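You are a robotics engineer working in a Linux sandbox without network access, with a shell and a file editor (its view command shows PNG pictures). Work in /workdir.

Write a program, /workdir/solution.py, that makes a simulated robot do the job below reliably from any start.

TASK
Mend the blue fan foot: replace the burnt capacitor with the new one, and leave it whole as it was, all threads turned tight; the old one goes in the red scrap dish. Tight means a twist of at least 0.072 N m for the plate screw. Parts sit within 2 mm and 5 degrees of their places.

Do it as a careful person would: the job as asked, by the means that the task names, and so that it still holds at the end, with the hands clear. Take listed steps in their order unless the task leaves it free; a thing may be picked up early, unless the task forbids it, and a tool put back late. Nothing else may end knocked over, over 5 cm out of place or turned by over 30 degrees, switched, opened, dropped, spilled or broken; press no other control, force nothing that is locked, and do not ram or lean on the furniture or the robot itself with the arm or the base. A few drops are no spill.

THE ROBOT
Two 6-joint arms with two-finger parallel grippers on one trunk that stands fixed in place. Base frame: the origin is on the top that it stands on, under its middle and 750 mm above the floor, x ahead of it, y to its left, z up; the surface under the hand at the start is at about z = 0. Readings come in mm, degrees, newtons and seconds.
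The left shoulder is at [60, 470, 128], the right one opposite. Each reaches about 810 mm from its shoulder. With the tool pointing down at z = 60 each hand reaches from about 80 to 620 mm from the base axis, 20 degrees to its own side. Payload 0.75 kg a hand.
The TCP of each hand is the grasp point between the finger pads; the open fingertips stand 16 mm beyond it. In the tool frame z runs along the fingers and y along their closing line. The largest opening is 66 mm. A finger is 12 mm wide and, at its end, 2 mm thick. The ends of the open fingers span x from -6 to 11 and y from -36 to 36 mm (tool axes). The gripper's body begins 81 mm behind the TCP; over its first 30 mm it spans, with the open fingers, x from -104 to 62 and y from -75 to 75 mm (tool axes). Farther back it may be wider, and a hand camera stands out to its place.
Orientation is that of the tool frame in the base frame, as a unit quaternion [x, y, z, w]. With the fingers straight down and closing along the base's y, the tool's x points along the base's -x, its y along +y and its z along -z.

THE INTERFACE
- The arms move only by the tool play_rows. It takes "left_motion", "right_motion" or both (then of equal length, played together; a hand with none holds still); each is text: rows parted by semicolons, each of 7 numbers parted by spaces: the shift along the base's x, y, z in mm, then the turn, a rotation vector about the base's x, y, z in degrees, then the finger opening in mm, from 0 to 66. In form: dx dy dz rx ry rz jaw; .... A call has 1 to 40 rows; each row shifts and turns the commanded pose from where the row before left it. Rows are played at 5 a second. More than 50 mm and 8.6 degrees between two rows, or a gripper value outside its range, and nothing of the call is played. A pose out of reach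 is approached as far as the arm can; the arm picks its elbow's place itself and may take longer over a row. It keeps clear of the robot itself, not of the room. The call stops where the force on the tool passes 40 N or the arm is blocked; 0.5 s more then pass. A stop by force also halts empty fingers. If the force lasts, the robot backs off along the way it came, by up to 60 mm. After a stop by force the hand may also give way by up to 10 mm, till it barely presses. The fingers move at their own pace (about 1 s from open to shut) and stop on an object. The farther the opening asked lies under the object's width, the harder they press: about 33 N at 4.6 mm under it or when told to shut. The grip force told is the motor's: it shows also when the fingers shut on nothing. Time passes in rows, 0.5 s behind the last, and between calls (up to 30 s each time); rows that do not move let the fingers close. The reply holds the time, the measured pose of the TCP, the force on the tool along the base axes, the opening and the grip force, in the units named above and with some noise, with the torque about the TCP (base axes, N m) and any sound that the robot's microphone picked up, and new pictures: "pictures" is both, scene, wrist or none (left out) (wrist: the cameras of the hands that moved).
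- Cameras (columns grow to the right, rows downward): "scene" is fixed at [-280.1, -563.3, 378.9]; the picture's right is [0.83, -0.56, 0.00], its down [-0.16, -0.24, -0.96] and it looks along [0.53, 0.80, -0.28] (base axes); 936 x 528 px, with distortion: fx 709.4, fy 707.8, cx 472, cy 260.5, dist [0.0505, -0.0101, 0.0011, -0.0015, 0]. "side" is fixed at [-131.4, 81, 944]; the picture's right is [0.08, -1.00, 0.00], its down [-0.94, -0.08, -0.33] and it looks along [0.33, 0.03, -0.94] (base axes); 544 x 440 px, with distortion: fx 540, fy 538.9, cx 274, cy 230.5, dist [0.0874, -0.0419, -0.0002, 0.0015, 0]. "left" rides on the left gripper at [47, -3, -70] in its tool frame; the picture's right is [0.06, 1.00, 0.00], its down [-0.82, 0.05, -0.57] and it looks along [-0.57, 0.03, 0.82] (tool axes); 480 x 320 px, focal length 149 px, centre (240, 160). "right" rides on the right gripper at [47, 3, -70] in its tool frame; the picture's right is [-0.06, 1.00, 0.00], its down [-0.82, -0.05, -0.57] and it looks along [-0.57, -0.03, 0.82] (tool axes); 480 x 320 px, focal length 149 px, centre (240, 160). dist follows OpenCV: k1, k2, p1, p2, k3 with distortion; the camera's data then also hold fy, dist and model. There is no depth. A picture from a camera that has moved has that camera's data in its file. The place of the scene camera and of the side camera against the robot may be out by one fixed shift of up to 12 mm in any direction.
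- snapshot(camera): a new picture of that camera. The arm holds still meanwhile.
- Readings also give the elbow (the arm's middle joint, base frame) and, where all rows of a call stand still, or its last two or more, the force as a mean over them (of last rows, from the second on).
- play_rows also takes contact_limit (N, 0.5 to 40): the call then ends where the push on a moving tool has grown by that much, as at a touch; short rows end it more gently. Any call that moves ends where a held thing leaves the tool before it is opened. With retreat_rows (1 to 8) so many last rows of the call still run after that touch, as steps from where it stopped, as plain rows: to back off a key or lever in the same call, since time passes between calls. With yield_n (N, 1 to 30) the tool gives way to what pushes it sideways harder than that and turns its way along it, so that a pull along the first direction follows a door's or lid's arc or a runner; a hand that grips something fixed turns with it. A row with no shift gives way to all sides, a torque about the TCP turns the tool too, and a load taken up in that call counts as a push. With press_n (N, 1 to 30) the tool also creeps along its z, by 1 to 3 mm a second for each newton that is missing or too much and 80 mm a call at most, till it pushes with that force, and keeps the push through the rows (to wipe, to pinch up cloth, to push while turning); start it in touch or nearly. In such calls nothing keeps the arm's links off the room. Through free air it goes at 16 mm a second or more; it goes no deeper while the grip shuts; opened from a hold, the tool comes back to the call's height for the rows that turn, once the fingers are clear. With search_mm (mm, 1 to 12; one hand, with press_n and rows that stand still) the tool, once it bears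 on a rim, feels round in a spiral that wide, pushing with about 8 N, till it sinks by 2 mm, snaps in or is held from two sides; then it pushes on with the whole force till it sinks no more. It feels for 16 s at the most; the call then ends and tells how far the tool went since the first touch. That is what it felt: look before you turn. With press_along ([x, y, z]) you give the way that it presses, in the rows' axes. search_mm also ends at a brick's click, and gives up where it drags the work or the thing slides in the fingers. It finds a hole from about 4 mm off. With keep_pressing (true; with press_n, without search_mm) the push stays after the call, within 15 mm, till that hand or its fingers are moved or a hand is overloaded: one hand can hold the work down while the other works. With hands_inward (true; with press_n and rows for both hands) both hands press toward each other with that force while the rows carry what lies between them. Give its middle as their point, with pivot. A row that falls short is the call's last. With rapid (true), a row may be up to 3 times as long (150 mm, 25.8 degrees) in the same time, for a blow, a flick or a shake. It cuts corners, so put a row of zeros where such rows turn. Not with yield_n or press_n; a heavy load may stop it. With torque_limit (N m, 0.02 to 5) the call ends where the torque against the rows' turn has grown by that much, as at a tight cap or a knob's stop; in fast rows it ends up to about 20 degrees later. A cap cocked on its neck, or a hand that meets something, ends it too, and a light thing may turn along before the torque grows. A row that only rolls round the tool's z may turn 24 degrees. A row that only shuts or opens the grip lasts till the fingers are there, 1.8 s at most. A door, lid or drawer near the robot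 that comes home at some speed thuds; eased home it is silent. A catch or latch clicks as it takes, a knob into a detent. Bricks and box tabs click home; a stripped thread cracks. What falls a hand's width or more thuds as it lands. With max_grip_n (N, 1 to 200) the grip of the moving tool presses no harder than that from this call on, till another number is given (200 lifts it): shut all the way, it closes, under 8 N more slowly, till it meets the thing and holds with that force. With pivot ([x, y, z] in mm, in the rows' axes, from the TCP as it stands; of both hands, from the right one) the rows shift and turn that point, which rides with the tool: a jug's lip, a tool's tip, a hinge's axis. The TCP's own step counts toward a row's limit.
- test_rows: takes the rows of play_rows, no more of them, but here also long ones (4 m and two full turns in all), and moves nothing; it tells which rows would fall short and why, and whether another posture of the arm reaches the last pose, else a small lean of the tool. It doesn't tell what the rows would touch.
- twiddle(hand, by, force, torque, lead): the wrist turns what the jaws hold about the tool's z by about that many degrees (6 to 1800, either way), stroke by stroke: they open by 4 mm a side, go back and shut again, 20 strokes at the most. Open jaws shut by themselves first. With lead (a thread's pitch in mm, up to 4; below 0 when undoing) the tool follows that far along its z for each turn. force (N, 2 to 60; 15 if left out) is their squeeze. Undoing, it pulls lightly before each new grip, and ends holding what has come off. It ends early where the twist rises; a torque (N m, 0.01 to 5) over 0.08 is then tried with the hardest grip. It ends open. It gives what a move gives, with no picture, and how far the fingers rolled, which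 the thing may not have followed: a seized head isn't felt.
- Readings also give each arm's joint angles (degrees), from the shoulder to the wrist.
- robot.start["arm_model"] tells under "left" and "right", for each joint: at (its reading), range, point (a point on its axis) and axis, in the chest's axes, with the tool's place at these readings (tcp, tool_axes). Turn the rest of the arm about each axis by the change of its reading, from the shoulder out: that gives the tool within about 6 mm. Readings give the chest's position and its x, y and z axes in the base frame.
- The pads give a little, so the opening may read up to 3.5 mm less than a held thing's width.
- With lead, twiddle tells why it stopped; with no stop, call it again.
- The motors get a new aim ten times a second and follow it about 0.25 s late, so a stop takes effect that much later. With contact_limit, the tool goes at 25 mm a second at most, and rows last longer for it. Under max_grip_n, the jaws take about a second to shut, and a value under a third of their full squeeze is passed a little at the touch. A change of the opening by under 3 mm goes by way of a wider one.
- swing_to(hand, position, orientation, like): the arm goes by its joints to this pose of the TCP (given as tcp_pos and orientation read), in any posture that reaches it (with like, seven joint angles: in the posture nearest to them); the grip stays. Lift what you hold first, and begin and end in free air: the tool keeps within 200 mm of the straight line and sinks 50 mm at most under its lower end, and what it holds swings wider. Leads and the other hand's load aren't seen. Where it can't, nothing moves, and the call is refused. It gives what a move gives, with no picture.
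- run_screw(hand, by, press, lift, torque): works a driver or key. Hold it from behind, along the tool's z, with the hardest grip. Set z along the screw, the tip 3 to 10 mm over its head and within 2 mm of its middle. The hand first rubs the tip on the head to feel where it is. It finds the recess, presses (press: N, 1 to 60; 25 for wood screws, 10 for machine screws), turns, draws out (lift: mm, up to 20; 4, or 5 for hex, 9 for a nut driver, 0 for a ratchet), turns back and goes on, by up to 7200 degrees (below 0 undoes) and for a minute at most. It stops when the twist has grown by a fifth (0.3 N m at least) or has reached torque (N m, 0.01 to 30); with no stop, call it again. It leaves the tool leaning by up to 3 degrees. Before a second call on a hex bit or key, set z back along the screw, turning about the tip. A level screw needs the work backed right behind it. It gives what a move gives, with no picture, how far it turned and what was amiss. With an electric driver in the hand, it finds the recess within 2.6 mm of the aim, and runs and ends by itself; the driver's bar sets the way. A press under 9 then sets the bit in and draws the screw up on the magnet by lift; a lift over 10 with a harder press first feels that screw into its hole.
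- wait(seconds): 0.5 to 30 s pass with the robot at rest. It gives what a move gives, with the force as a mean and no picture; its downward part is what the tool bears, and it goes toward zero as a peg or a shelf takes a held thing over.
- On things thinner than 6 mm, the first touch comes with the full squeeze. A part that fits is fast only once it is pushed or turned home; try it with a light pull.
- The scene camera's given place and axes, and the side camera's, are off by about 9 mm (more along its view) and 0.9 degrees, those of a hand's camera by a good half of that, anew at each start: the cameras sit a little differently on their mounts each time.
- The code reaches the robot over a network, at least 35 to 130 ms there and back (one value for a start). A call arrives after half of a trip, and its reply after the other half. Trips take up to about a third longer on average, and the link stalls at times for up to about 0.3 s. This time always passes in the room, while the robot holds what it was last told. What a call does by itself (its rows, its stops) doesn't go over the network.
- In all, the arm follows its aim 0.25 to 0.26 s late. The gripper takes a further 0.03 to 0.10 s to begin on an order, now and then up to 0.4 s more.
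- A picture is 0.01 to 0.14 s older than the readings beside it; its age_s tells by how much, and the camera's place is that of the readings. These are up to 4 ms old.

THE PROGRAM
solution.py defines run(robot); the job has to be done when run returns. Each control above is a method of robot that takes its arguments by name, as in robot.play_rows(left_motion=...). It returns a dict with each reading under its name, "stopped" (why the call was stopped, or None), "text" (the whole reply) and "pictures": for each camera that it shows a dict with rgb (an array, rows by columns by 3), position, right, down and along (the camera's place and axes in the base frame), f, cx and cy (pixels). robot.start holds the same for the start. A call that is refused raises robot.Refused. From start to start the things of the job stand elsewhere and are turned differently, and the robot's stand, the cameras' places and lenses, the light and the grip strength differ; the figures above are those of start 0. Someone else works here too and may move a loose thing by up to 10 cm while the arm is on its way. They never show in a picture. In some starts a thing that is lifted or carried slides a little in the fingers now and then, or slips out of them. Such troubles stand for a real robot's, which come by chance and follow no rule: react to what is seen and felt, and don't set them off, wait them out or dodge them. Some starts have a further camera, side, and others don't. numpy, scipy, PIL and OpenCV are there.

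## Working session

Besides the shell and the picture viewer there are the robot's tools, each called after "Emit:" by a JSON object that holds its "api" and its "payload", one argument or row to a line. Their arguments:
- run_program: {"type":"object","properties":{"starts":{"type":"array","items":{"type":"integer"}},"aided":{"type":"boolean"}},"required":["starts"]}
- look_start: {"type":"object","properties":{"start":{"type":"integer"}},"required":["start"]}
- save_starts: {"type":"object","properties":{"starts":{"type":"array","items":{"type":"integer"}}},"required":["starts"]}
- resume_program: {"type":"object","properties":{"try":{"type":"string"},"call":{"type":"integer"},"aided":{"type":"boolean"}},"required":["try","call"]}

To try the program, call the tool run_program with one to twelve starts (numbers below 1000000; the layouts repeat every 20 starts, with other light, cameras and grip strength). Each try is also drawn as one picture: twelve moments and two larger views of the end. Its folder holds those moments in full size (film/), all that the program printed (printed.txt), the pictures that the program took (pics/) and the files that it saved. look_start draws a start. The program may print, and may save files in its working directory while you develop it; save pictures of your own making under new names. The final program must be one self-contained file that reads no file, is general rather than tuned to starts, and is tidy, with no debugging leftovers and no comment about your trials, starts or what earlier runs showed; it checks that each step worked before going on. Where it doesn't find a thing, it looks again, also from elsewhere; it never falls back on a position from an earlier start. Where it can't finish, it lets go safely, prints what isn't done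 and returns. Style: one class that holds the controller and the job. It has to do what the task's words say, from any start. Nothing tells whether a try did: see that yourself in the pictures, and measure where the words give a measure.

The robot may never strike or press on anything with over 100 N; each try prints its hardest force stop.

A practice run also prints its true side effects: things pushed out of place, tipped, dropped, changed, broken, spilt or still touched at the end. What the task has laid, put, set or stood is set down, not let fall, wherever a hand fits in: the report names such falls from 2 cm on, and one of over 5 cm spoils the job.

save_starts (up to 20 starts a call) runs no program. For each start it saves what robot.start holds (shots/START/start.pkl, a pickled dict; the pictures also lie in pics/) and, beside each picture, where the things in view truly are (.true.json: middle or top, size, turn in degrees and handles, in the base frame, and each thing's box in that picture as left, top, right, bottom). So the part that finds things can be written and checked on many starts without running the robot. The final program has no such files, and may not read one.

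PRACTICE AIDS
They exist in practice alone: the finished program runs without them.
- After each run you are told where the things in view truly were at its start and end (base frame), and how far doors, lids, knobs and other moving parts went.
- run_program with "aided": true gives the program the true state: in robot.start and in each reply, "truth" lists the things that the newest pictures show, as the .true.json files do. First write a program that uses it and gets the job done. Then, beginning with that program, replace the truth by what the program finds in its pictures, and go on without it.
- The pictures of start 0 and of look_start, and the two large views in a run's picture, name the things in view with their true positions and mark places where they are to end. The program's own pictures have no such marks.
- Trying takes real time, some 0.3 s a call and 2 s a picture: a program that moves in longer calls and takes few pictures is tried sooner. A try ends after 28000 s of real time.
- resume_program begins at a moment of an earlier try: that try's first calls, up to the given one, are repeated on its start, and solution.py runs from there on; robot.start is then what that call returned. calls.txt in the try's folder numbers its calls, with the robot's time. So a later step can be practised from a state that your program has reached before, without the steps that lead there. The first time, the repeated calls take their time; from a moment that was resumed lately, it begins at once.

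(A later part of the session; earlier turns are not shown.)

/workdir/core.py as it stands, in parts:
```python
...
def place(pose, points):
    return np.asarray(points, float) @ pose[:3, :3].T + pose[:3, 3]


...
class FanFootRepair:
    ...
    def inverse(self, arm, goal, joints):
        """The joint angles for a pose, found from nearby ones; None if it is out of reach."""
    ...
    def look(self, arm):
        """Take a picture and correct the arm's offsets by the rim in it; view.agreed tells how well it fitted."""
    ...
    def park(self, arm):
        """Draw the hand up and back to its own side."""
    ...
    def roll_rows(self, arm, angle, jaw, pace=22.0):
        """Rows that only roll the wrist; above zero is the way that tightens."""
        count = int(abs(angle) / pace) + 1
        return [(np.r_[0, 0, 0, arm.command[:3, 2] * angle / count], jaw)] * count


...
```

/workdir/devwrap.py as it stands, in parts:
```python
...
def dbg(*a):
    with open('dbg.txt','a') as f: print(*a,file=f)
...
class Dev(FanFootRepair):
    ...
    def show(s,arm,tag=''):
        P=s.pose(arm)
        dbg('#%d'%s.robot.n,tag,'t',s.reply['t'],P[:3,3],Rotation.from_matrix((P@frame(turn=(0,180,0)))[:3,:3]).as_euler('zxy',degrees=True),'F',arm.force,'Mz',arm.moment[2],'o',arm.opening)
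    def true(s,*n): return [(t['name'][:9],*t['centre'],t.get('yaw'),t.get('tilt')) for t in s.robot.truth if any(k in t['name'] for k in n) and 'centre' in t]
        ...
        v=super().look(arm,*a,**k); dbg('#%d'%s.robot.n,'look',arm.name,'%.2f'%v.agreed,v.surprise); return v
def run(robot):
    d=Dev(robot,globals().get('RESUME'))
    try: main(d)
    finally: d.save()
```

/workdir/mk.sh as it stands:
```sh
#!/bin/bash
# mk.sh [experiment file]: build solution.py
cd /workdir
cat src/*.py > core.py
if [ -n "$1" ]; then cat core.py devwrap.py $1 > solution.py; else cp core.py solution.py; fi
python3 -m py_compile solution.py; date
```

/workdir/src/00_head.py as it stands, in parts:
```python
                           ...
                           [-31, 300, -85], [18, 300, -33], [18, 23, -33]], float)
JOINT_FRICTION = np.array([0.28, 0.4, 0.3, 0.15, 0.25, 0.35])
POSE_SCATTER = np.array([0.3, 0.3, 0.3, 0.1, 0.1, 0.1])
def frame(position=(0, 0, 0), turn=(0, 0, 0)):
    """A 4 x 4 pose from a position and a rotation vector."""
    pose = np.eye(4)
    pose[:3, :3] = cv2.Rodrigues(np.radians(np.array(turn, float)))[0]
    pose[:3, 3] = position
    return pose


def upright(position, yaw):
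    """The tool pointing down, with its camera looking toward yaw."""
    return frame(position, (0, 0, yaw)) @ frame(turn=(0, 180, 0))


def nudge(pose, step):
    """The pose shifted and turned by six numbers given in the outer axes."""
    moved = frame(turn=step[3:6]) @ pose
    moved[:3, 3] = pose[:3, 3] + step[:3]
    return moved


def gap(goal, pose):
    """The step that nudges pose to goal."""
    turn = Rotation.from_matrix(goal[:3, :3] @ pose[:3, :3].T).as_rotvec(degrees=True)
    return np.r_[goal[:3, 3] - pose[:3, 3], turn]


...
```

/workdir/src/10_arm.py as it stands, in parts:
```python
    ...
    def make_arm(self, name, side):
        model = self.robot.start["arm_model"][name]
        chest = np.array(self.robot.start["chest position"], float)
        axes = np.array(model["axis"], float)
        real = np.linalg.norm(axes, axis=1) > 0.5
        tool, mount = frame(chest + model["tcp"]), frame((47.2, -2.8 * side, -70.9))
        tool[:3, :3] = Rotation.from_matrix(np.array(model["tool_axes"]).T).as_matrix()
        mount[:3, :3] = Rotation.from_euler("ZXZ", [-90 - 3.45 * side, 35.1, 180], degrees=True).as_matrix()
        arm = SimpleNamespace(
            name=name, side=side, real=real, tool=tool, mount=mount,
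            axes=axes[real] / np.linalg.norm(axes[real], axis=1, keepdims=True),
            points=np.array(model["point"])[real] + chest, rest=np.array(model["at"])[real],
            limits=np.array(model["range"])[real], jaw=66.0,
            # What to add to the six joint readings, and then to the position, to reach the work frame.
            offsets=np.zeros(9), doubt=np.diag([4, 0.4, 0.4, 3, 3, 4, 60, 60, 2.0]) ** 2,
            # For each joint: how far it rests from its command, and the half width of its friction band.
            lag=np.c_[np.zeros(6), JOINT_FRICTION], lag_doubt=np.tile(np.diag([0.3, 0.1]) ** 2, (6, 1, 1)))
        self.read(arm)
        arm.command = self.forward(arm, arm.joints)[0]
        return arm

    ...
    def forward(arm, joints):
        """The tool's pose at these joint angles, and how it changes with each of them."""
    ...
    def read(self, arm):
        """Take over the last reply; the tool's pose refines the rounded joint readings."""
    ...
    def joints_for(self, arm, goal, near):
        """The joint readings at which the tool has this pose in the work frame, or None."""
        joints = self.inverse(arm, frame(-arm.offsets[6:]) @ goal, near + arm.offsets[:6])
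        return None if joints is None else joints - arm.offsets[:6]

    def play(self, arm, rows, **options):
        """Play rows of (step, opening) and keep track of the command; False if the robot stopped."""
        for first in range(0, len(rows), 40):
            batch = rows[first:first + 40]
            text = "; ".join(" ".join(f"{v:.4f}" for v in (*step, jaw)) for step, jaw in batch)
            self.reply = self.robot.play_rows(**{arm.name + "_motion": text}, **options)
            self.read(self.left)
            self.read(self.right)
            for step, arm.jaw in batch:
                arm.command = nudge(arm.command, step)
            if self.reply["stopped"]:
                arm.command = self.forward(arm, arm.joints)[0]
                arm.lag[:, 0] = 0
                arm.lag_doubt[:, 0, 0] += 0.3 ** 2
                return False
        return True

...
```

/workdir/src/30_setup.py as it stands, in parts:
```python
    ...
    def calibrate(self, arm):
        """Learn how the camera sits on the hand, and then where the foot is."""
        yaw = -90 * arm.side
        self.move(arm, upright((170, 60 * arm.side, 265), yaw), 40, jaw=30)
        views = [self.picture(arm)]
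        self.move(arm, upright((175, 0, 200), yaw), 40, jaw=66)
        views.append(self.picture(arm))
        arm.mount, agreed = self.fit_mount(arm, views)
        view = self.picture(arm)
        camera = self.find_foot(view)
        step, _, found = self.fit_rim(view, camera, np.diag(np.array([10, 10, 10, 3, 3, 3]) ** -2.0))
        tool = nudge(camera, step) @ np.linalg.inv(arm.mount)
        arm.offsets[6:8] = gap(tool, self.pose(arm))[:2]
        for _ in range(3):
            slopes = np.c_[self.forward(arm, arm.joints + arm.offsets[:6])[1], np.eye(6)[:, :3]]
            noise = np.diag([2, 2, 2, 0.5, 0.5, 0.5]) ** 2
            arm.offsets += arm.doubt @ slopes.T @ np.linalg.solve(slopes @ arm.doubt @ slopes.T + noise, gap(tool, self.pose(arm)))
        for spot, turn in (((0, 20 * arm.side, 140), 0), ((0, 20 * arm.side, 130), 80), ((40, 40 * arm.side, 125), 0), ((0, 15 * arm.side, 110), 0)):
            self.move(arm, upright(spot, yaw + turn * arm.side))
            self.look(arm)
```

```bash
cd /workdir && python3 - <<'E'
s=open('src/10_arm.py').read()
a=s.index('            # For each joint: how far'); b=s.index('        self.read(arm)\n        arm.command')
s=s[:a]+'''            # How far each joint's command must lie from its angle to bear the arm's weight.
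            lead=np.array([0, -0.9, -0.5, 0, 0, 0]))
'''+s[b:]
a=s.index('    def play(')
s=s[:a]+'''    def take(self, reply):
        self.reply = reply
        self.read(self.left)
        self.read(self.right)
        return not reply["stopped"]

    def swing(self, arm, joints):
        """Go to these joint angles. Unlike rows, this leaves the command known."""
        arm.command, like = self.forward(arm, joints + arm.lead)[0], np.zeros(len(arm.real))
        like[arm.real] = joints
        return self.take(self.robot.swing_to(
            hand=arm.name, position=arm.command[:3, 3].tolist(), like=like.tolist(),
            orientation=Rotation.from_matrix(arm.command[:3, :3]).as_quat().tolist()))

    def play(self, arm, rows, **options):
        """Play rows of (step, opening) and keep track of the command; False if the robot stopped."""
        for first in range(0, len(rows), 40):
            batch = rows[first:first + 40]
            text = "; ".join(" ".join(f"{v:.4f}" for v in (*step, jaw)) for step, jaw in batch)
            for step, arm.jaw in batch:
                arm.command = nudge(arm.command, step)
            if not self.take(self.robot.play_rows(**{arm.name + "_motion": text}, **options)):
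                arm.command = self.forward(arm, arm.joints + arm.lead)[0]
                return False
        return True

    def rows_through(self, arm, commands, jaw):
        """Rows that lead the command through these sets of joint angles."""
        rows, last = [], arm.command
        for joints in commands:
            pose = self.forward(arm, joints)[0]
            step = gap(pose, last)
            parts = int(max(np.linalg.norm(step[:3]) / 48, np.linalg.norm(step[3:]) / 8.4)) + 1
            rows += [(step / parts, jaw)] * parts
            last = pose
        return rows

    def move(self, arm, goal, speed=30.0, jaw=None, learn=True):
        """Go straight to a pose. Each joint's command leads by its friction, and drops that lead at the end."""
        start = self.pose(arm)
        way = gap(goal, start)
        count = int(max(np.linalg.norm(way[:3]) / speed, np.linalg.norm(way[3:]) / 7)) + 1
        shares = np.arange(1.0, count + 1)
        if np.abs(way).max() / count > 3:
            shares = np.r_[0.3, shares[:-1], count - 0.4, count - 0.12, count]
        path, signs, commands = [arm.joints], np.zeros(6), []
        for share in shares / count:
            path.append(self.joints_for(arm, nudge(start, share * way), path[-1]))
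            if path[-1] is None:
                raise RuntimeError(f"a pose is out of the {arm.name} arm's reach")
            change = path[-1] - path[-2]
            signs = np.where(abs(change) > 0.04 / len(shares), np.sign(change), signs)
            commands.append(path[-1] + arm.lead + signs * JOINT_FRICTION)
        commands += [commands[-1], path[-1] + arm.lead]
        if not self.play(arm, self.rows_through(arm, commands, arm.jaw if jaw is None else jaw)):
            return False
        if learn:
            arm.lead[:3] += 0.5 * np.clip(path[-1] - arm.joints, -0.6, 0.6)[:3]
        return True

    def settle(self, arm, goal, within=0.8, tries=10, **options):
        """Move, and correct until the readings agree with the goal; False if they never do."""
        for _ in range(tries):
            if not self.move(arm, goal, **options):
                return False
            if np.linalg.norm(gap(goal, self.pose(arm))[:3]) < within:
                return True
        return False

    def set_jaw(self, arm, jaw, **options):
        return self.play(arm, [(np.zeros(6), jaw)] * 2, **options)

'''
open('src/10_arm.py','w').write(s)
s=open('src/00_head.py').read()
s=s.replace("JOINT_FRICTION = np.array([0.28, 0.4, 0.3, 0.15, 0.25, 0.35])","JOINT_FRICTION = np.array([0.3, 0.55, 0.35, 0.05, 0.08, 0.2])")
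open('src/00_head.py','w').write(s)
s=open('src/30_setup.py').read()
s=s.replace('''        yaw = -90 * arm.side
''','''        yaw = -90 * arm.side
        self.swing(arm, arm.joints)
''')
open('src/30_setup.py','w').write(s)
s=open('devwrap.py').read()
s=s.replace("def run(robot):\n    d=Dev","""    def move(s,arm,goal,*a,**k):
        r=super().move(arm,goal,*a,**k)
        with open('moves.txt','a') as f: print('#%d'%s.robot.n,arm.name,goal[:3,3],gap(s.pose(arm),goal),arm.lead[:3],arm.force,file=f)
        return r
def run(robot):\n    d=Dev""")
open('devwrap.py','w').write(s)
E
cat > e.py <<'E'
def main(d):
    a=d.right
    d.calibrate(a)
    g=lambda z,yaw: upright((55,-55,z),yaw)@frame((-1.5,0,0))
    d.move(a,g(80,60),jaw=20); d.move(a,g(80,-40)); d.settle(a,g(71,-40)); d.show(a,'above')
    d.move(a,g(66,-40),learn=False); d.show(a,'down')
    Z=np.zeros(6)
    for k in range(10):
        rows=[(Z,0)]+d.roll_rows(a,-210,0,23.5)+[(Z,16)]+d.roll_rows(a,210,16,23.5)
        d.play(a,rows,pictures='wrist'); d.show(a,'stroke'); dbg([t for t in d.true('plate screw') if t[1]>200 and t[2]<0])
E
./mk.sh e.py
```

```text
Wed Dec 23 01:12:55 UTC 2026
```

Emit:
{"api": "run_program", "payload": {
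  "starts": [0],
  "aided": true
}}

```text
start 0: the program ran to its end; ended at 88 s after 32 calls; force stops 0; side effects: none; picture: runs/015_start0/film.png
truly, at the start (base frame, mm): bottom plate middle [185.0, 30.0, 55.0], turned -90.0 degrees; new capacitor middle [141.0, -163.0, 21.0], turned 171.0 degrees; plate screw middle [130.0, 85.0, 47.0], turned -90.0 degrees; plate screw middle [240.0, 85.0, 47.0], turned -90.0 degrees; plate screw middle [130.0, -25.0, 47.0], turned -90.0 degrees; plate screw middle [240.0, -25.0, 47.0], turned -90.0 degrees; red scrap dish top [255.0, 215.0, 12.0], turned -90.0 degrees; cross screwdriver middle [255.0, -175.0, 112.0], turned 173.0 degrees; blue fan foot middle [185.0, 30.0, 30.0], turned -90.0 degrees; fan foot leaflet middle [462.0, 77.0, 133.0], turned -86.0 degrees; repair tray middle [185.0, 30.0, 42.0], turned -90.0 degrees; red scrap dish middle [255.0, 215.0, 17.0], turned -90.0 degrees
truly, at the end (base frame, mm): bottom plate middle [186.0, 30.0, 55.0], turned -90.0 degrees; new capacitor middle [141.0, -163.0, 21.0], turned 171.0 degrees; plate screw middle [131.0, 85.0, 47.0], turned -90.0 degrees; plate screw middle [241.0, 85.0, 47.0], turned -90.0 degrees; plate screw middle [131.0, -25.0, 47.0], turned -90.0 degrees; plate screw middle [241.0, -25.0, 51.0], turned 61.0 degrees; red scrap dish top [255.0, 215.0, 12.0], turned -90.0 degrees; repair tray middle [185.0, 30.0, 42.0], turned -90.0 degrees; blue fan foot middle [186.0, 30.0, 30.0], turned -90.0 degrees; cross screwdriver middle [255.0, -175.0, 112.0], turned 173.0 degrees; fan foot leaflet middle [462.0, 77.0, 133.0], turned -86.0 degrees; red scrap dish middle [255.0, 215.0, 17.0], turned -90.0 degrees
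```

```bash
cd /workdir && cat runs/015_start0/dbg.txt; tail -8 runs/015_start0/moves.txt
```

```text
#8 look right 0.94 [-0.44 -0.70 -0.21  0.04 -0.27  0.16]
#10 look right 0.94 [ 0.35  0.40  0.17 -0.17  0.15  0.16]
#12 look right 0.96 [-1.67 -1.54  0.21 -0.16 -0.36 -0.12]
#14 look right 0.92 [ 0.21  0.42 -0.06  0.12 -0.01  0.00]
#21 above t 35.5 [ 56.08 -56.37  71.42] [-40.00  -0.06   0.04] F [ 0.30 -0.60 -0.30] Mz 0.03 o 20.3
#22 down t 37.4 [ 56.01 -55.90  66.52] [-40.00   0.00   0.02] F [-0.40  0.40 -0.40] Mz -0.02 o 20.3
#23 stroke t 42.6 [ 54.49 -56.02  66.14] [-39.02  -0.15   0.10] F [-0.60 -0.70 -0.40] Mz 0.02 o 16.3
[('plate scr', 240.0, -26.0, 47.0, 106.0, 0)]
#24 stroke t 47.6 [ 54.81 -55.51  66.64] [-38.89  -0.01   0.10] F [-0.60 -0.50 -0.60] Mz 0.04 o 15.5
[('plate scr', 240.0, -26.0, 48.0, -54.0, 0)]
#25 stroke t 52.7 [ 55.01 -55.80  67.23] [-39.21  -0.04   0.08] F [-0.10 -0.70  0.30] Mz 0.06 o 16.3
[('plate scr', 240.0, -25.0, 48.0, 143.0, 0)]
#26 stroke t 57.7 [ 54.73 -55.31  67.02] [-39.00   0.16   0.05] F [-0.70  0.00  0.90] Mz 0.02 o 15.8
[('plate scr', 240.0, -26.0, 49.0, -18.0, 0)]
#27 stroke t 62.8 [ 55.41 -55.49  68.11] [-39.02   0.19  -0.02] F [-0.80 -1.40  0.30] Mz 0.02 o 16.3
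[('plate scr', 240.0, -26.0, 49.0, 175.0, 0)]
#28 stroke t 67.8 [ 55.80 -55.61  68.50] [-39.02   0.16  -0.09] F [-0.50 -1.10 -0.30] Mz 0.05 o 16.3
[('plate scr', 241.0, -25.0, 50.0, 12.0, 0)]
#29 stroke t 72.8 [ 56.10 -56.09  68.70] [-39.21   0.02  -0.14] F [ 0.40 -0.80  0.00] Mz 0.05 o 16.3
[('plate scr', 241.0, -25.0, 50.0, -156.0, 0)]
#30 stroke t 77.9 [ 56.00 -55.79  69.11] [-39.22   0.05  -0.08] F [-1.60 -1.70  0.70] Mz 0.05 o 16.3
[('plate scr', 241.0, -25.0, 50.0, 40.0, 0)]
#31 stroke t 82.9 [ 55.50 -55.18  69.29] [-38.98   0.29   0.04] F [ 0.10 -0.90  0.80] Mz 0.03 o 16.5
[('plate scr', 241.0, -25.0, 51.0, -127.0, 0)]
#32 stroke t 87.8 [ 56.32 -54.91  69.17] [-39.48   0.32  -0.26] F [ 0.30 -0.10  0.30] Mz 0.03 o 15.8
[('plate scr', 241.0, -25.0, 51.0, 61.0, 0)]
#15 right [ 55.75 -53.70  80.00] [-1.14  2.88 -0.20  0.08 -0.12  0.08] [-0.13 -1.28 -0.54] [0.90 3.20 0.10]
#16 right [ 56.15 -55.96  80.00] [ 1.26 -0.39 -0.17 -0.16  0.16  0.01] [-0.04 -1.36 -0.42] [-0.80  0.60 -0.80]
#17 right [ 56.15 -55.96  71.00] [ 0.14  0.98  2.72  0.26 -0.05  0.01] [-0.04 -1.28 -0.28] [0.80 2.30 0.00]
#18 right [ 56.15 -55.96  71.00] [-0.07 -0.02  0.91  0.13 -0.01 -0.01] [-0.04 -1.21 -0.31] [0.60 1.50 0.70]
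#19 right [ 56.15 -55.96  71.00] [-0.47 -0.92  0.83 -0.14  0.05  0.02] [-0.04 -1.13 -0.35] [ 1.20 -0.10  0.20]
#20 right [ 56.15 -55.96  71.00] [-0.27 -0.53  0.91 -0.02 -0.00  0.02] [-0.05 -1.06 -0.39] [-1.00 -1.30 -0.20]
#21 right [ 56.15 -55.96  71.00] [-0.07 -0.40  0.42 -0.06  0.04 -0.00] [-0.04 -1.03 -0.40] [ 0.30 -0.60 -0.30]
#22 right [ 56.15 -55.96  66.00] [-0.14  0.06  0.52  0.00  0.02  0.00] [-0.04 -1.03 -0.40] [-0.40  0.40 -0.40]
```

```bash
cd /workdir && cat > e.py <<'E'
RESUME=('015_start0',32)
def main(d):
    a=d.right
    Z=np.zeros(6)
    d.play(a,[(np.array([0,0,3.,0,0,0]),16)])
    for k in range(16):
        rows=[(Z,0)]+d.roll_rows(a,-210,0,23.5)+[(Z,16)]+d.roll_rows(a,210,16,23.5)
        d.play(a,rows,pictures='wrist'); d.show(a,'stroke'); dbg([t for t in d.true('plate screw') if t[1]>200 and t[2]<0])
E
./mk.sh e.py
```

```text
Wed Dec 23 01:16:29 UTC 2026
```

Emit:
{"api": "resume_program", "payload": {
  "try": "015_start0",
  "call": 32,
  "aided": true
}}

```text
start 0: the program ran to its end; ended at 169 s after 17 calls; force stops 0; side effects: none; picture: runs/016_start0/film.png
truly, at the start (base frame, mm): bottom plate middle [185.0, 30.0, 55.0], turned -90.0 degrees; new capacitor middle [141.0, -163.0, 21.0], turned 171.0 degrees; plate screw middle [130.0, 85.0, 47.0], turned -90.0 degrees; plate screw middle [240.0, 85.0, 47.0], turned -90.0 degrees; plate screw middle [130.0, -25.0, 47.0], turned -90.0 degrees; plate screw middle [240.0, -25.0, 47.0], turned -90.0 degrees; red scrap dish top [255.0, 215.0, 12.0], turned -90.0 degrees; cross screwdriver middle [255.0, -175.0, 112.0], turned 173.0 degrees; blue fan foot middle [185.0, 30.0, 30.0], turned -90.0 degrees; fan foot leaflet middle [462.0, 77.0, 133.0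], turned -86.0 degrees; repair tray middle [185.0, 30.0, 42.0], turned -90.0 degrees; red scrap dish middle [255.0, 215.0, 17.0], turned -90.0 degrees
truly, at the end (base frame, mm): bottom plate middle [186.0, 30.0, 55.0], turned -90.0 degrees; new capacitor middle [141.0, -163.0, 21.0], turned 171.0 degrees; plate screw middle [131.0, 85.0, 47.0], turned -90.0 degrees; plate screw middle [241.0, 85.0, 47.0], turned -90.0 degrees; plate screw middle [131.0, -25.0, 47.0], turned -90.0 degrees; plate screw middle [241.0, -25.0, 52.0], turned -61.0 degrees; red scrap dish top [255.0, 215.0, 12.0], turned -90.0 degrees; repair tray middle [185.0, 30.0, 42.0], turned -90.0 degrees; blue fan foot middle [186.0, 30.0, 30.0], turned -90.0 degrees; cross screwdriver middle [255.0, -174.0, 112.0], turned 173.0 degrees; fan foot leaflet middle [462.0, 77.0, 133.0], turned -86.0 degrees; red scrap dish middle [255.0, 215.0, 17.0], turned -90.0 degrees
```

```bash
cd /workdir && cat runs/016_start0/dbg.txt; ls runs/016_start0/pics | head -40
```

```text
#34 stroke t 93.6 [ 55.19 -56.40  69.83] [-39.19  -0.18   0.03] F [ 0.70 -1.50  0.00] Mz 0.02 o 15.8
[('plate scr', 240.0, -26.0, 52.0, -104.0, 0)]
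#35 stroke t 98.7 [ 55.40 -56.07  69.83] [-39.03  -0.11  -0.02] F [ 0.40 -1.10 -0.30] Mz 0.04 o 15.7
[('plate scr', 241.0, -26.0, 52.0, 90.0, 0)]
#36 stroke t 103.7 [ 54.98 -56.07  69.85] [-39.09  -0.10   0.20] F [-0.60 -0.50 -0.60] Mz 0.02 o 15.8
[('plate scr', 241.0, -25.0, 52.0, -74.0, 0)]
#37 stroke t 108.6 [ 55.80 -55.08  70.41] [-39.13   0.15  -0.02] F [0.80 0.00 0.50] Mz 0.05 o 15.7
[('plate scr', 241.0, -25.0, 52.0, 120.0, 0)]
#38 stroke t 113.7 [ 55.29 -55.61  70.62] [-38.94   0.01   0.06] F [-0.40 -0.50 -0.40] Mz 0.0 o 16.3
[('plate scr', 241.0, -25.0, 52.0, -44.0, 0)]
#39 stroke t 118.6 [ 54.88 -55.89  70.54] [-38.96  -0.02   0.17] F [-0.60  0.30  0.00] Mz 0.04 o 16.3
[('plate scr', 241.0, -25.0, 52.0, 137.0, 0)]
#40 stroke t 123.7 [ 55.60 -55.70  70.62] [-38.99   0.03  -0.06] F [-0.70 -0.90 -0.10] Mz 0.03 o 16.5
[('plate scr', 241.0, -25.0, 52.0, -31.0, 0)]
#41 stroke t 128.7 [ 55.09 -55.52  71.14] [-39.04   0.01   0.07] F [-0.80 -2.10 -0.50] Mz 0.04 o 16.3
[('plate scr', 241.0, -25.0, 52.0, 165.0, 0)]
#42 stroke t 133.6 [ 55.60 -55.60  71.31] [-39.09   0.04  -0.06] F [ 0.60 -0.60 -0.20] Mz 0.05 o 16.3
[('plate scr', 241.0, -25.0, 52.0, 4.0, 0)]
#43 stroke t 138.6 [ 55.08 -55.62  70.64] [-39.00   0.02   0.08] F [-0.60 -0.90  0.10] Mz 0.05 o 16.3
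[('plate scr', 241.0, -25.0, 52.0, -160.0, 0)]
#44 stroke t 143.7 [ 55.68 -55.89  70.82] [-38.98  -0.09  -0.02] F [-1.20 -1.60 -0.30] Mz 0.05 o 15.8
[('plate scr', 241.0, -25.0, 52.0, 36.0, 0)]
#45 stroke t 148.7 [ 55.49 -55.19  70.80] [-39.00   0.10   0.01] F [-0.20  0.40 -0.60] Mz 0.05 o 16.3
[('plate scr', 241.0, -25.0, 52.0, -126.0, 0)]
#46 stroke t 153.7 [ 55.38 -55.89  70.82] [-39.07  -0.08   0.09] F [-1.50 -1.50 -0.20] Mz 0.02 o 15.8
[('plate scr', 241.0, -25.0, 52.0, 68.0, 0)]
#47 stroke t 158.7 [ 55.28 -55.01  70.12] [-38.92   0.16   0.08] F [-0.40 -0.20  0.00] Mz 0.02 o 16.3
[('plate scr', 241.0, -25.0, 52.0, -97.0, 0)]
#48 stroke t 164.1 [ 55.70 -54.90  71.11] [-39.08   0.25  -0.00] F [-0.20  0.40 -0.30] Mz 0.04 o 16.3
[('plate scr', 241.0, -25.0, 52.0, 102.0, 0)]
#49 stroke t 169.1 [ 55.59 -55.39  70.82] [-38.95   0.10   0.01] F [-0.80 -0.30 -0.90] Mz 0.05 o 16.3
[('plate scr', 241.0, -25.0, 52.0, -61.0, 0)]
046_right.json
046_right.png
049_right.json
049_right.png
050_right.json
050_right.png
052_right.json
052_right.png
053_right.json
053_right.png
055_right.json
055_right.png
056_right.json
056_right.png
058_right.json
058_right.png
059_right.json
059_right.png
061_right.json
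061_right.png
062_right.json
062_right.png
064_right.json
064_right.png
065_right.json
065_right.png
067_right.json
067_right.png
068_right.json
068_right.png
070_right.json
070_right.png
071_right.json
071_right.png
```

```bash
cd /workdir && tail -2 runs/016_start0/calls.txt | cut -c1-150; ./mont.py tmp/m.png 2 3 140,60,340,220 runs/015_start0/pics/$(ls runs/015_start0/pics | grep right.png | sed -n 9p) runs/016_start0/pics/071_right.png; cat mont.py
```

```text
48 164.1 s play_rows
49 169.1 s play_rows
#!/usr/bin/env python3
# usage: mont.py out cols scale [crop x0,y0,x1,y1 or -] files...
import sys,cv2,numpy as np,os
out,cols,sc,crop=sys.argv[1],int(sys.argv[2]),float(sys.argv[3]),sys.argv[4]
ims=[]
for f in sys.argv[5:]:
    im=cv2.imread(f)
    if crop!='-':
        x0,y0,x1,y1=map(int,crop.split(','));im=im[y0:y1,x0:x1]
    g=float(os.environ.get('G',1))
    im=(255*(im/255.)**g).astype(np.uint8)
    im=cv2.resize(im,None,fx=sc,fy=sc,interpolation=cv2.INTER_CUBIC if sc>1 else cv2.INTER_AREA)
    cv2.putText(im,os.path.basename(f)[:-4],(3,12),0,0.45,(0,255,255),1)
    ims.append(im)
H=max(i.shape[0] for i in ims);W=max(i.shape[1] for i in ims)
ims=[cv2.copyMakeBorder(i,0,H-i.shape[0],0,W-i.shape[1],0) for i in ims]
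while len(ims)%cols: ims.append(np.zeros_like(ims[0]))
cv2.imwrite(out,np.vstack([np.hstack(ims[i:i+cols]) for i in range(0,len(ims),cols)]))
```

View /workdir/tmp/m.png

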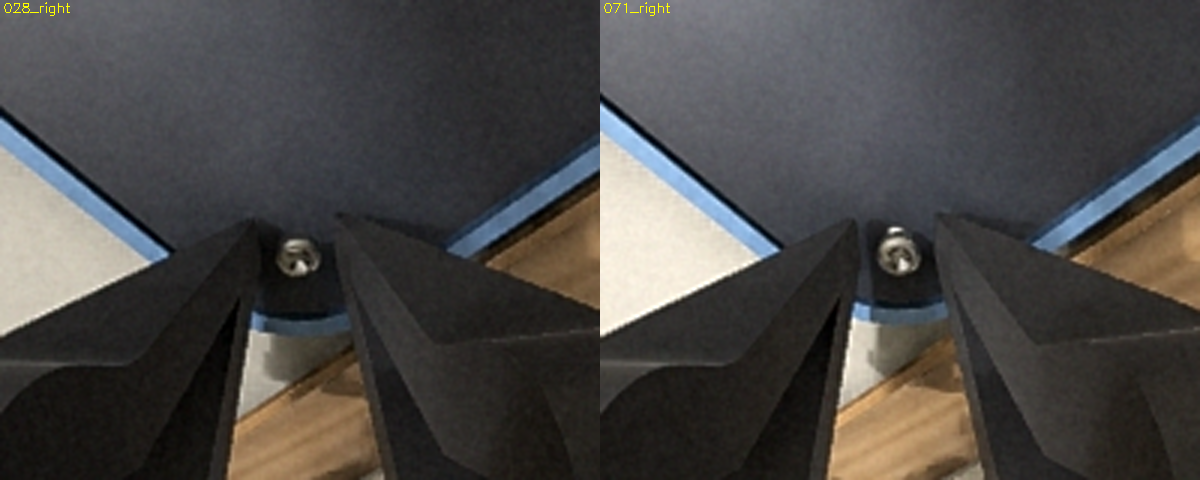

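View /workdir/runs/016_start0/film.png

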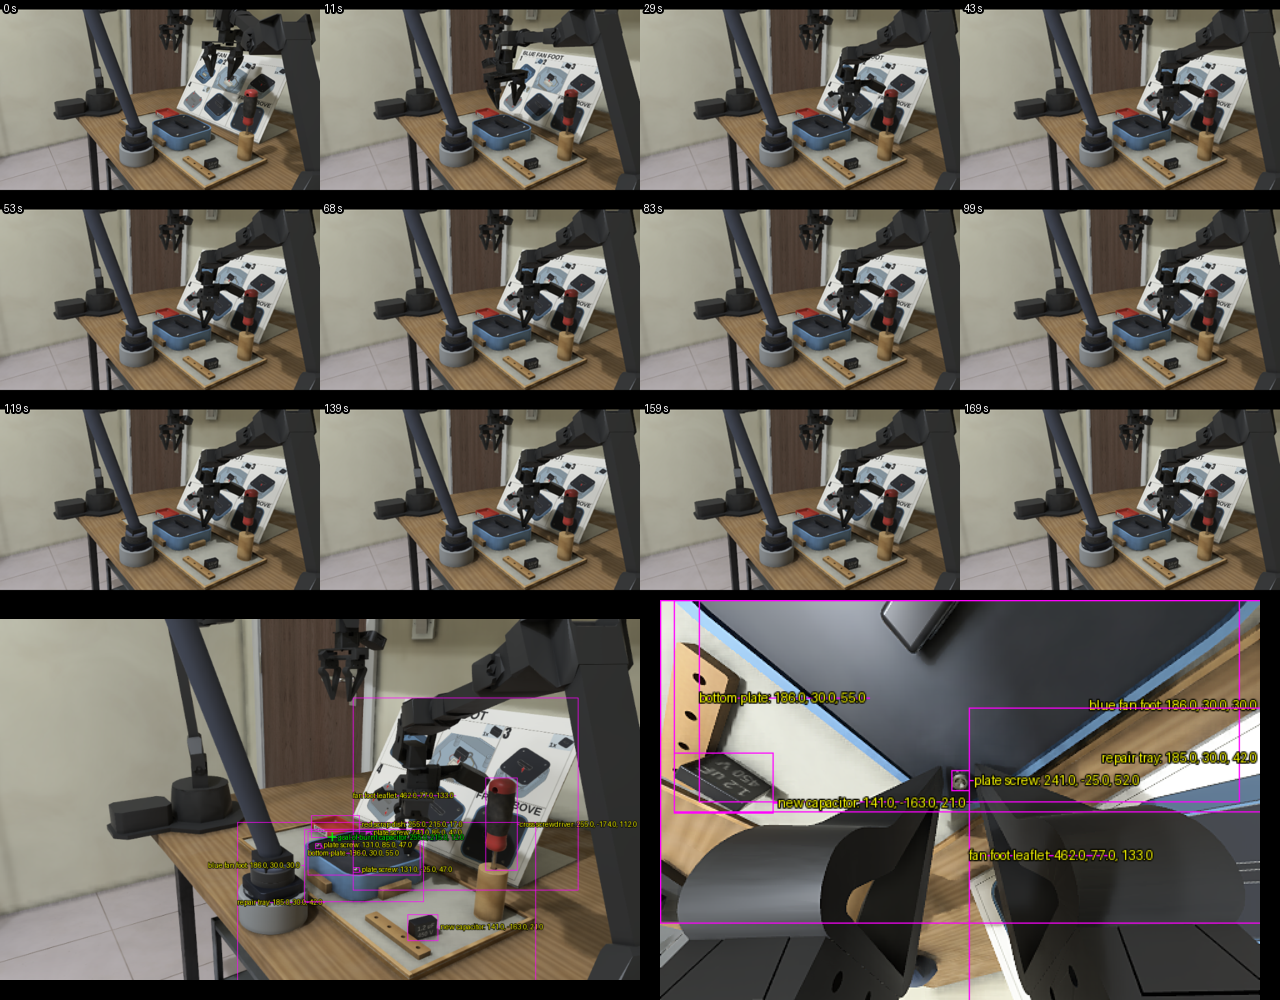

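```bash
cd /workdir && cat > e.py <<'E'
RESUME=('016_start0',49)
def main(d):
    a=d.right
    Z=np.zeros(6)
    sc=lambda: dbg([t for t in d.true('plate screw') if t[1]>200 and t[2]<0])
    d.play(a,[(np.array([0,0,-4.,0,0,0]),16)])
    pace=71
    for k in range(11):
        rows=d.roll_rows(a,-210,16,pace)+[(Z,16),(Z,0)]+d.roll_rows(a,210,0,pace)+[(Z,0),(Z,16)]
        try: d.play(a,rows,pictures='wrist' if k in(0,1,2,6,10) else 'none',rapid=True)
        except d.robot.Refused as e: dbg(e); pace=25; continue
        d.show(a,'stroke'); sc()
    for k in range(5):
        d.play(a,d.roll_rows(a,-210,16,23.5)+[(Z,0)])
        for i in range(3):
            d.play(a,d.roll_rows(a,70,0,23.5)+[(Z,0)]*5); d.show(a,'t'); dbg(d.inverse(a,a.command,a.joints)[5]-a.joints[5])
        d.play(a,[(Z,16)],pictures='wrist'); sc()
E
./mk.sh e.py
```

```text
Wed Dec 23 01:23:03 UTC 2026
```

Emit:
{"api": "resume_program", "payload": {
  "try": "016_start0",
  "call": 49,
  "aided": true
}}

```text
start 0: the program ran to its end; ended at 279 s after 37 calls; force stops 0; side effects: rp screw4 is still touched; picture: runs/017_start0/film.png
truly, at the start (base frame, mm): bottom plate middle [185.0, 30.0, 55.0], turned -90.0 degrees; new capacitor middle [141.0, -163.0, 21.0], turned 171.0 degrees; plate screw middle [130.0, 85.0, 47.0], turned -90.0 degrees; plate screw middle [240.0, 85.0, 47.0], turned -90.0 degrees; plate screw middle [130.0, -25.0, 47.0], turned -90.0 degrees; plate screw middle [240.0, -25.0, 47.0], turned -90.0 degrees; red scrap dish top [255.0, 215.0, 12.0], turned -90.0 degrees; cross screwdriver middle [255.0, -175.0, 112.0], turned 173.0 degrees; blue fan foot middle [185.0, 30.0, 30.0], turned -90.0 degrees; fan foot leaflet middle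 [462.0, 77.0, 133.0], turned -86.0 degrees; repair tray middle [185.0, 30.0, 42.0], turned -90.0 degrees; red scrap dish middle [255.0, 215.0, 17.0], turned -90.0 degrees
truly, at the end (base frame, mm): bottom plate middle [187.0, 33.0, 55.0], turned -88.0 degrees; new capacitor middle [143.0, -161.0, 21.0], turned 172.0 degrees; plate screw middle [130.0, 86.0, 47.0], turned -88.0 degrees; plate screw middle [240.0, 89.0, 47.0], turned -88.0 degrees; plate screw middle [133.0, -24.0, 47.0], turned -88.0 degrees; plate screw middle [243.0, -21.0, 47.0], turned -65.0 degrees; red scrap dish top [256.0, 218.0, 12.0], turned -90.0 degrees; repair tray middle [187.0, 33.0, 42.0], turned -90.0 degrees; blue fan foot middle [187.0, 33.0, 30.0], turned -88.0 degrees; cross screwdriver middle [258.0, -171.0, 112.0], turned -174.0 degrees; fan foot leaflet middle [462.0, 77.0, 133.0], turned -86.0 degrees; red scrap dish middle [256.0, 218.0, 17.0], turned -90.0 degrees
```

```bash
cd /workdir && cat runs/017_start0/dbg.txt
```

```text
row 1 steps farther than a row can; nothing moved
#51 stroke t 175.5 [ 54.49 -56.40  68.14] [-39.62  -0.05   0.18] F [-1.00 -1.80 -0.20] Mz 0.03 o 15.8
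[('plate scr', 241.0, -26.0, 51.0, 124.0, 0)]
#52 stroke t 180.9 [ 55.61 -55.38  67.60] [-39.62   0.19  -0.04] F [-0.20  0.10  0.00] Mz 0.03 o 15.8
[('plate scr', 241.0, -26.0, 51.0, -83.0, 0)]
#53 stroke t 186.4 [ 54.40 -55.50  67.12] [-39.65   0.08   0.11] F [-0.20  0.50 -0.60] Mz 0.05 o 15.8
[('plate scr', 240.0, -26.0, 50.0, 71.0, 0)]
#54 stroke t 191.8 [ 55.73 -54.80  66.29] [-39.52   0.31  -0.08] F [ 0.40 -0.20  0.80] Mz 0.01 o 15.8
[('plate scr', 241.0, -25.0, 50.0, -136.0, 0)]
#55 stroke t 197.2 [ 54.40 -55.97  65.86] [-39.45  -0.04   0.27] F [-0.70 -1.20 -0.10] Mz 0.04 o 15.8
[('plate scr', 240.0, -26.0, 50.0, 17.0, 0)]
#56 stroke t 202.6 [ 54.01 -56.49  65.67] [-39.60  -0.20   0.25] F [-0.70 -2.20 -0.90] Mz 0.02 o 15.8
[('plate scr', 240.0, -26.0, 49.0, 170.0, 0)]
#57 stroke t 208.3 [ 54.39 -56.88  65.66] [-39.42  -0.29   0.27] F [-1.10 -2.60 -0.30] Mz 0.03 o 15.8
[('plate scr', 240.0, -26.0, 49.0, -35.0, 0)]
#58 stroke t 214.0 [ 55.02 -56.57  65.53] [-39.81  -0.23   0.09] F [-0.30  0.10  0.00] Mz 0.03 o 15.8
[('plate scr', 240.0, -26.0, 48.0, 121.0, 0)]
#59 stroke t 219.4 [ 54.82 -56.47  65.34] [-39.64  -0.24   0.08] F [-0.70 -2.50 -0.70] Mz 0.05 o 15.8
[('plate scr', 240.0, -26.0, 48.0, -85.0, 0)]
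#60 stroke t 225.1 [ 54.82 -56.46  65.15] [-39.83  -0.26   0.04] F [ 0.10 -0.90  0.00] Mz 0.05 o 15.8
[('plate scr', 240.0, -25.0, 47.0, 72.0, 0)]
#62 t t 230.5 [ 55.09 -56.62  65.14] [100.18  -0.20   0.02] F [-1.10 -1.00  1.00] Mz 0.05 o 7.8
0.04843389680004506
#63 t t 232.8 [ 54.89 -56.60  65.15] [30.53 -0.24  0.08] F [-1.30 -1.30  0.40] Mz 0.06 o 7.8
0.40718681767501863
#64 t t 235.0 [ 54.11 -55.77  65.15] [-39.45  -0.05   0.20] F [0.40 0.50 0.60] Mz 0.06 o 7.7
0.44296399553786614
[('plate scr', 240.0, -26.0, 47.0, -64.0, 0)]
#67 t t 241.4 [ 55.39 -56.23  65.93] [100.39  -0.09  -0.05] F [0.60 0.90 2.80] Mz 0.07 o 7.4
0.2647923501693512
#68 t t 243.6 [ 54.91 -56.19  66.03] [30.64 -0.09  0.04] F [-1.00  0.00  0.10] Mz 0.09 o 7.4
0.5111849287848287
#69 t t 245.8 [ 54.51 -56.19  66.05] [-39.22  -0.18   0.06] F [-0.80 -1.90 -0.20] Mz 0.06 o 7.5
0.6027458360357656
[('plate scr', 240.0, -26.0, 47.0, -71.0, 0)]
#72 t t 252.2 [ 55.98 -57.83  66.06] [100.23  -0.48  -0.05] F [-0.20 -0.50  1.50] Mz 0.05 o 6.9
0.12472033556366213
  ! 73 play_rows ['stopped in row 5 (right hand): the held thing left the tool; the commanded pose is now the measured one']
#73 t t 253.8 [ 51.52 -59.05  65.97] [33.03 -0.99  0.74] F [0.40 0.20 0.80] Mz -0.02 o 0.0
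2.57374885848094e-07
#74 t t 256.0 [ 51.82 -59.55  65.98] [-36.42  -1.15   0.67] F [-0.60 -0.60  0.10] Mz 0.04 o 0.0
0.521413115521554
[('plate scr', 242.0, -22.0, 47.0, -69.0, 0)]
#77 t t 262.4 [ 53.20 -59.59  66.89] [103.39  -0.83   0.76] F [-0.30 -0.30  0.20] Mz 0.04 o 0.0
0.6329077511795553
#78 t t 264.6 [ 53.59 -59.67  66.78] [33.00 -0.92  0.55] F [ 0.10 -0.40  1.60] Mz 0.03 o 0.0
0.115838297460364
#79 t t 266.8 [ 53.23 -59.18  66.76] [-36.62  -0.77   0.59] F [ 0.30 -0.10  0.40] Mz 0.01 o 0.0
0.49737723437368686
[('plate scr', 243.0, -22.0, 47.0, -65.0, 0)]
#82 t t 273.2 [ 54.29 -61.06  66.97] [103.25  -1.06   0.64] F [ 0.80 -0.50  0.20] Mz 0.03 o 0.0
0.5250236937578414
#83 t t 275.4 [ 53.48 -60.85  67.27] [33.11 -1.09  0.69] F [-0.40 -2.30 -0.70] Mz 0.04 o 0.0
0.316544180597532
#84 t t 277.6 [ 53.51 -60.84  67.48] [-36.82  -1.19   0.64] F [-0.80 -2.00 -0.10] Mz 0.03 o 0.0
0.325206419690403
[('plate scr', 243.0, -21.0, 47.0, -65.0, 0)]
```

```bash
cd /workdir && python3 - <<'E'
import pickle
L=pickle.load(open('runs/017_start0/log.pkl','rb'))
for r in L:
    if r.get('n') in (65,): print([t for t in r['truth'] if 'screw' in t['name']][-2:]); print(r['text'])
E
cat > e.py <<'E'
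RESUME=('017_start0',61)
def main(d):
    a=d.right
    Z=np.zeros(6)
    sc=lambda: dbg([t for t in d.true('plate screw') if t[1]>200 and t[2]<0])
    d.show(a)
    d.play(a,d.roll_rows(a,70,0,23.5)); d.show(a)
    for lim in (0.02,0.04,0.06,0.08,0.10,0.13,0.16):
        ok=d.play(a,d.roll_rows(a,80 if lim==0.02 else 30,0,4),torque_limit=lim,pictures='wrist'); d.show(a,str(lim)); sc()
        if ok: break
E
./mk.sh e.py; sed -n 49,52p runs/017_start0/calls.txt;  sed -n 60,64p runs/017_start0/calls.txt
```

```text
[{'name': 'plate screw', 'centre': [240.0, -26.0, 47.0], 'size': [9.0, 9.0, 14.0], 'yaw': -64.0, 'tilt': 0, 'foot_top_z': [40.0, 54.0]}, {'name': 'cross screwdriver', 'centre': [255.0, -174.0, 112.0], 'size': [204.0, 34.0, 31.0], 'yaw': 173.0, 'tilt': 87, 'foot_top_z': [10.0, 215.0], 'handles': [[258.0, -175.0, 169.0]]}]
t: 236.0
left_tcp_pos: [367.8, 358.5, 278.1]
left_orientation: [0.0, 1.0, 0.004, -0.008]
left_force: [-0.6, 0.0, 0.1]
left_mean force: [-0.19, 0.01, 0.1]
left_moment: [-0.01, 0.01, -0.02]
left_opening: 65.9
left_gripper_force: 0.0
left_joint angles: [20.0, -4.7, 0.0, 86.0, -0.1, 99.9, 19.9]
left_elbow: [92.0, 457.8, 432.1]
right_tcp_pos: [236.3, -18.6, 65.7]
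right_orientation: [0.366, 0.93, 0.015, 0.01]
right_force: [-0.3, 0.8, 0.1]
right_mean force: [-0.21, 0.67, 0.02]
right_moment: [0.02, -0.03, 0.09]
right_opening: 15.7
right_gripper_force: 0.0
right_joint angles: [69.2, 28.5, 0.0, 80.6, -1.3, 69.3, 112.6]
right_elbow: [130.1, -287.1, 363.1]
right joints allow a turn about the tool's z of: [60.0, -280.0]
chest position: [-0.1, -0.0, 128.1]
chest axes: [[1.0, 0.0, 0.0], [0.0, 1.0, 0.0], [0.0, 0.0, 1.0]]
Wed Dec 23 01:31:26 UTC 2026
49 169.2 s play_rows
50 170.1 s play_rows
51 175.5 s play_rows
52 180.9 s play_rows
60 225.1 s play_rows
61 228.3 s play_rows
62 230.5 s play_rows
63 232.8 s play_rows
64 235.0 s play_rows
```

Emit:
{"api": "resume_program", "payload": {
  "try": "017_start0",
  "call": 61,
  "aided": true
}}

```text
start 0: the program ran to its end; ended at 241 s after 5 calls; force stops 0; side effects: rp screw4 is still touched; picture: runs/018_start0/film.png
truly, at the start (base frame, mm): bottom plate middle [185.0, 30.0, 55.0], turned -90.0 degrees; new capacitor middle [141.0, -163.0, 21.0], turned 171.0 degrees; plate screw middle [130.0, 85.0, 47.0], turned -90.0 degrees; plate screw middle [240.0, 85.0, 47.0], turned -90.0 degrees; plate screw middle [130.0, -25.0, 47.0], turned -90.0 degrees; plate screw middle [240.0, -25.0, 47.0], turned -90.0 degrees; red scrap dish top [255.0, 215.0, 12.0], turned -90.0 degrees; cross screwdriver middle [255.0, -175.0, 112.0], turned 173.0 degrees; blue fan foot middle [185.0, 30.0, 30.0], turned -90.0 degrees; fan foot leaflet middle [462.0, 77.0, 133.0], turned -86.0 degrees; repair tray middle [185.0, 30.0, 42.0], turned -90.0 degrees; red scrap dish middle [255.0, 215.0, 17.0], turned -90.0 degrees
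truly, at the end (base frame, mm): bottom plate middle [186.0, 30.0, 55.0], turned -90.0 degrees; new capacitor middle [141.0, -163.0, 21.0], turned 171.0 degrees; plate screw middle [131.0, 85.0, 47.0], turned -90.0 degrees; plate screw middle [241.0, 84.0, 47.0], turned -90.0 degrees; plate screw middle [130.0, -25.0, 47.0], turned -90.0 degrees; plate screw middle [240.0, -26.0, 47.0], turned -68.0 degrees; red scrap dish top [255.0, 215.0, 12.0], turned -90.0 degrees; repair tray middle [185.0, 30.0, 42.0], turned -90.0 degrees; blue fan foot middle [186.0, 30.0, 30.0], turned -90.0 degrees; cross screwdriver middle [255.0, -174.0, 112.0], turned 173.0 degrees; fan foot leaflet middle [462.0, 77.0, 133.0], turned -86.0 degrees; red scrap dish middle [255.0, 215.0, 17.0], turned -90.0 degrees
```

```bash
cd /workdir && cat runs/018_start0/dbg.txt
```

```text
#61  t 228.1 [ 55.51 -55.95  64.91] [170.08   0.03  -0.06] F [-0.50 -0.10  0.90] Mz -0.01 o 7.8
#62  t 229.4 [ 54.98 -56.16  65.13] [100.51  -0.15  -0.01] F [ 0.60 -1.60 -0.60] Mz 0.05 o 7.8
  ! 63 play_rows ['stopped in row 16 (right hand): the torque grew by the amount asked; the commanded pose is now the measured one']
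#63 0.02 t 235.5 [ 54.98 -56.23  64.77] [46.73 -0.27 -0.02] F [0.50 0.60 0.20] Mz -0.09 o 7.7
[('plate scr', 240.0, -26.0, 47.0, -52.0, 0)]
  ! 64 play_rows ['stopped in row 3 (right hand): the torque grew by the amount asked; the commanded pose is now the measured one']
#64 0.04 t 236.7 [ 55.01 -56.21  64.76] [42.70 -0.22 -0.01] F [0.00 0.40 0.50] Mz -0.09 o 7.8
[('plate scr', 240.0, -26.0, 47.0, -58.0, 0)]
  ! 65 play_rows ['stopped in row 3 (right hand): the torque grew by the amount asked; the commanded pose is now the measured one']
#65 0.06 t 238.1 [ 55.01 -56.22  64.75] [37.28 -0.22  0.01] F [ 0.60 -0.10  0.00] Mz -0.07 o 7.8
[('plate scr', 240.0, -26.0, 47.0, -65.0, 0)]
#66 0.08 t 241.1 [ 54.91 -56.23  64.86] [ 7.97 -0.27  0.02] F [ 0.10 -1.00 -0.20] Mz 0.08 o 7.8
[('plate scr', 240.0, -26.0, 47.0, -68.0, 0)]
```

```bash
cd /workdir && cat > e.py <<'E'
Z=np.zeros(6)
def screws(d): return [t[1:] for t in d.true('plate screw')]
def snap(d,a): d.robot.snapshot(camera=a.name)
def at_screw(d,a,sx,sy,yaw):
    g=lambda z,yaw: upright((sx,sy,z),yaw)@frame((-1.5,0,0))
    d.move(a,g(90,-60*a.side),jaw=20); d.move(a,g(80,yaw)); d.settle(a,g(71,yaw),1.0)
    d.move(a,g(65.5,yaw),learn=False); d.show(a,'down')
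def stroke(d,a,n,ang=200,**k):
    d.play(a,([(Z,0)]+d.roll_rows(a,-ang,0,23.5)+[(Z,16)]+d.roll_rows(a,ang,16,23.5))*n,**k)
def pick_driver(d,a,O):
    T=[t for t in d.robot.start['truth'] if 'driver' in t['name']][0]
    c=np.array(T['centre'])-O; h=np.array(T['handles'][0])-O; u=(h-c)/np.linalg.norm(h-c)
    p=c+u*(148-c[2])/u[2]; dbg('driver',c,h,p)
    d.move(a,upright((20,-80,265),60),jaw=66); d.move(a,upright((p[0],p[1],265),60)); snap(d,a)
    d.move(a,upright((p[0],p[1],235),60)); snap(d,a)
    d.settle(a,upright(p,60),1.0,4); snap(d,a); d.set_jaw(a,0); d.show(a,'grip'); snap(d,a); d.robot.snapshot(camera='scene')
    L=d.pose(a)[2,3]-10
    d.move(a,upright((p[0],p[1],250),60)); snap(d,a); d.robot.snapshot(camera='scene'); d.show(a,'up')
    d.move(a,upright((20,-60,235),60)); v=d.look(a); d.robot.snapshot(camera='scene')
    T=[t for t in d.robot.truth if 'driver' in t['name']][0]; dbg(T)
    c=np.array(T['centre'])-O; h=np.array(T['handles'][0])-O
    I=np.linalg.inv(d.pose(a)); c=place(I,c); h=place(I,h); dbg('in tool',c,h,L)
    return L
def main(d):
    S=int(os.getcwd().split('start')[-1]); a=d.right
    O=np.array([t for t in d.robot.start['truth'] if 'bottom plate' in t['name']][0]['centre'])*[1,1,0]
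    if S in (0,7):
        d.calibrate(a); d.L=pick_driver(d,a,O)
    if S==20:
        d.calibrate(a); at_screw(d,a,55,-55,-40)
        for g in (10,14,18,22,26,200):
            stroke(d,a,1,46,max_grip_n=g,pictures='wrist'); dbg(g,screws(d))
        d.set_jaw(a,0); dbg(d.reply['right_gripper_force']); d.set_jaw(a,30)
        d.move(a,upright((55,-55,100),-40)); d.move(a,upright((0,0,90),90)); d.move(a,upright((0,0,68),90)); d.set_jaw(a,0,pictures='wrist'); d.show(a,'rib')
        for y in (-10,-20,-40,-65,-40,0):
            d.move(a,upright((0,y,68),90),8,learn=False); d.show(a,'drag'); snap(d,a); dbg(d.true('tray','fan foot','driver'))
        d.set_jaw(a,40); d.move(a,upright((0,0,120),90))
    if S==40:
        d.park(d.right); d.calibrate(d.left)
        for a in (d.left,d.right):
            if a is d.right: d.park(d.left); d.calibrate(a)
            for sx in (55,-55):
                yaw=-100-20*a.side
                at_screw(d,a,sx,55*a.side,yaw)
                for k in range(6): stroke(d,a,2); d.play(a,[(np.array([0,0,.7,0,0,0]),16)])
                snap(d,a); d.show(a,'undone'); dbg(screws(d))
                d.move(a,upright((sx,55*a.side,95),yaw))
        d.move(a,upright((0,0,110),0),jaw=40); d.move(a,upright((0,0,110),90)); d.look(a)
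E
./mk.sh e.py
```

```text
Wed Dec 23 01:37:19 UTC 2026
```

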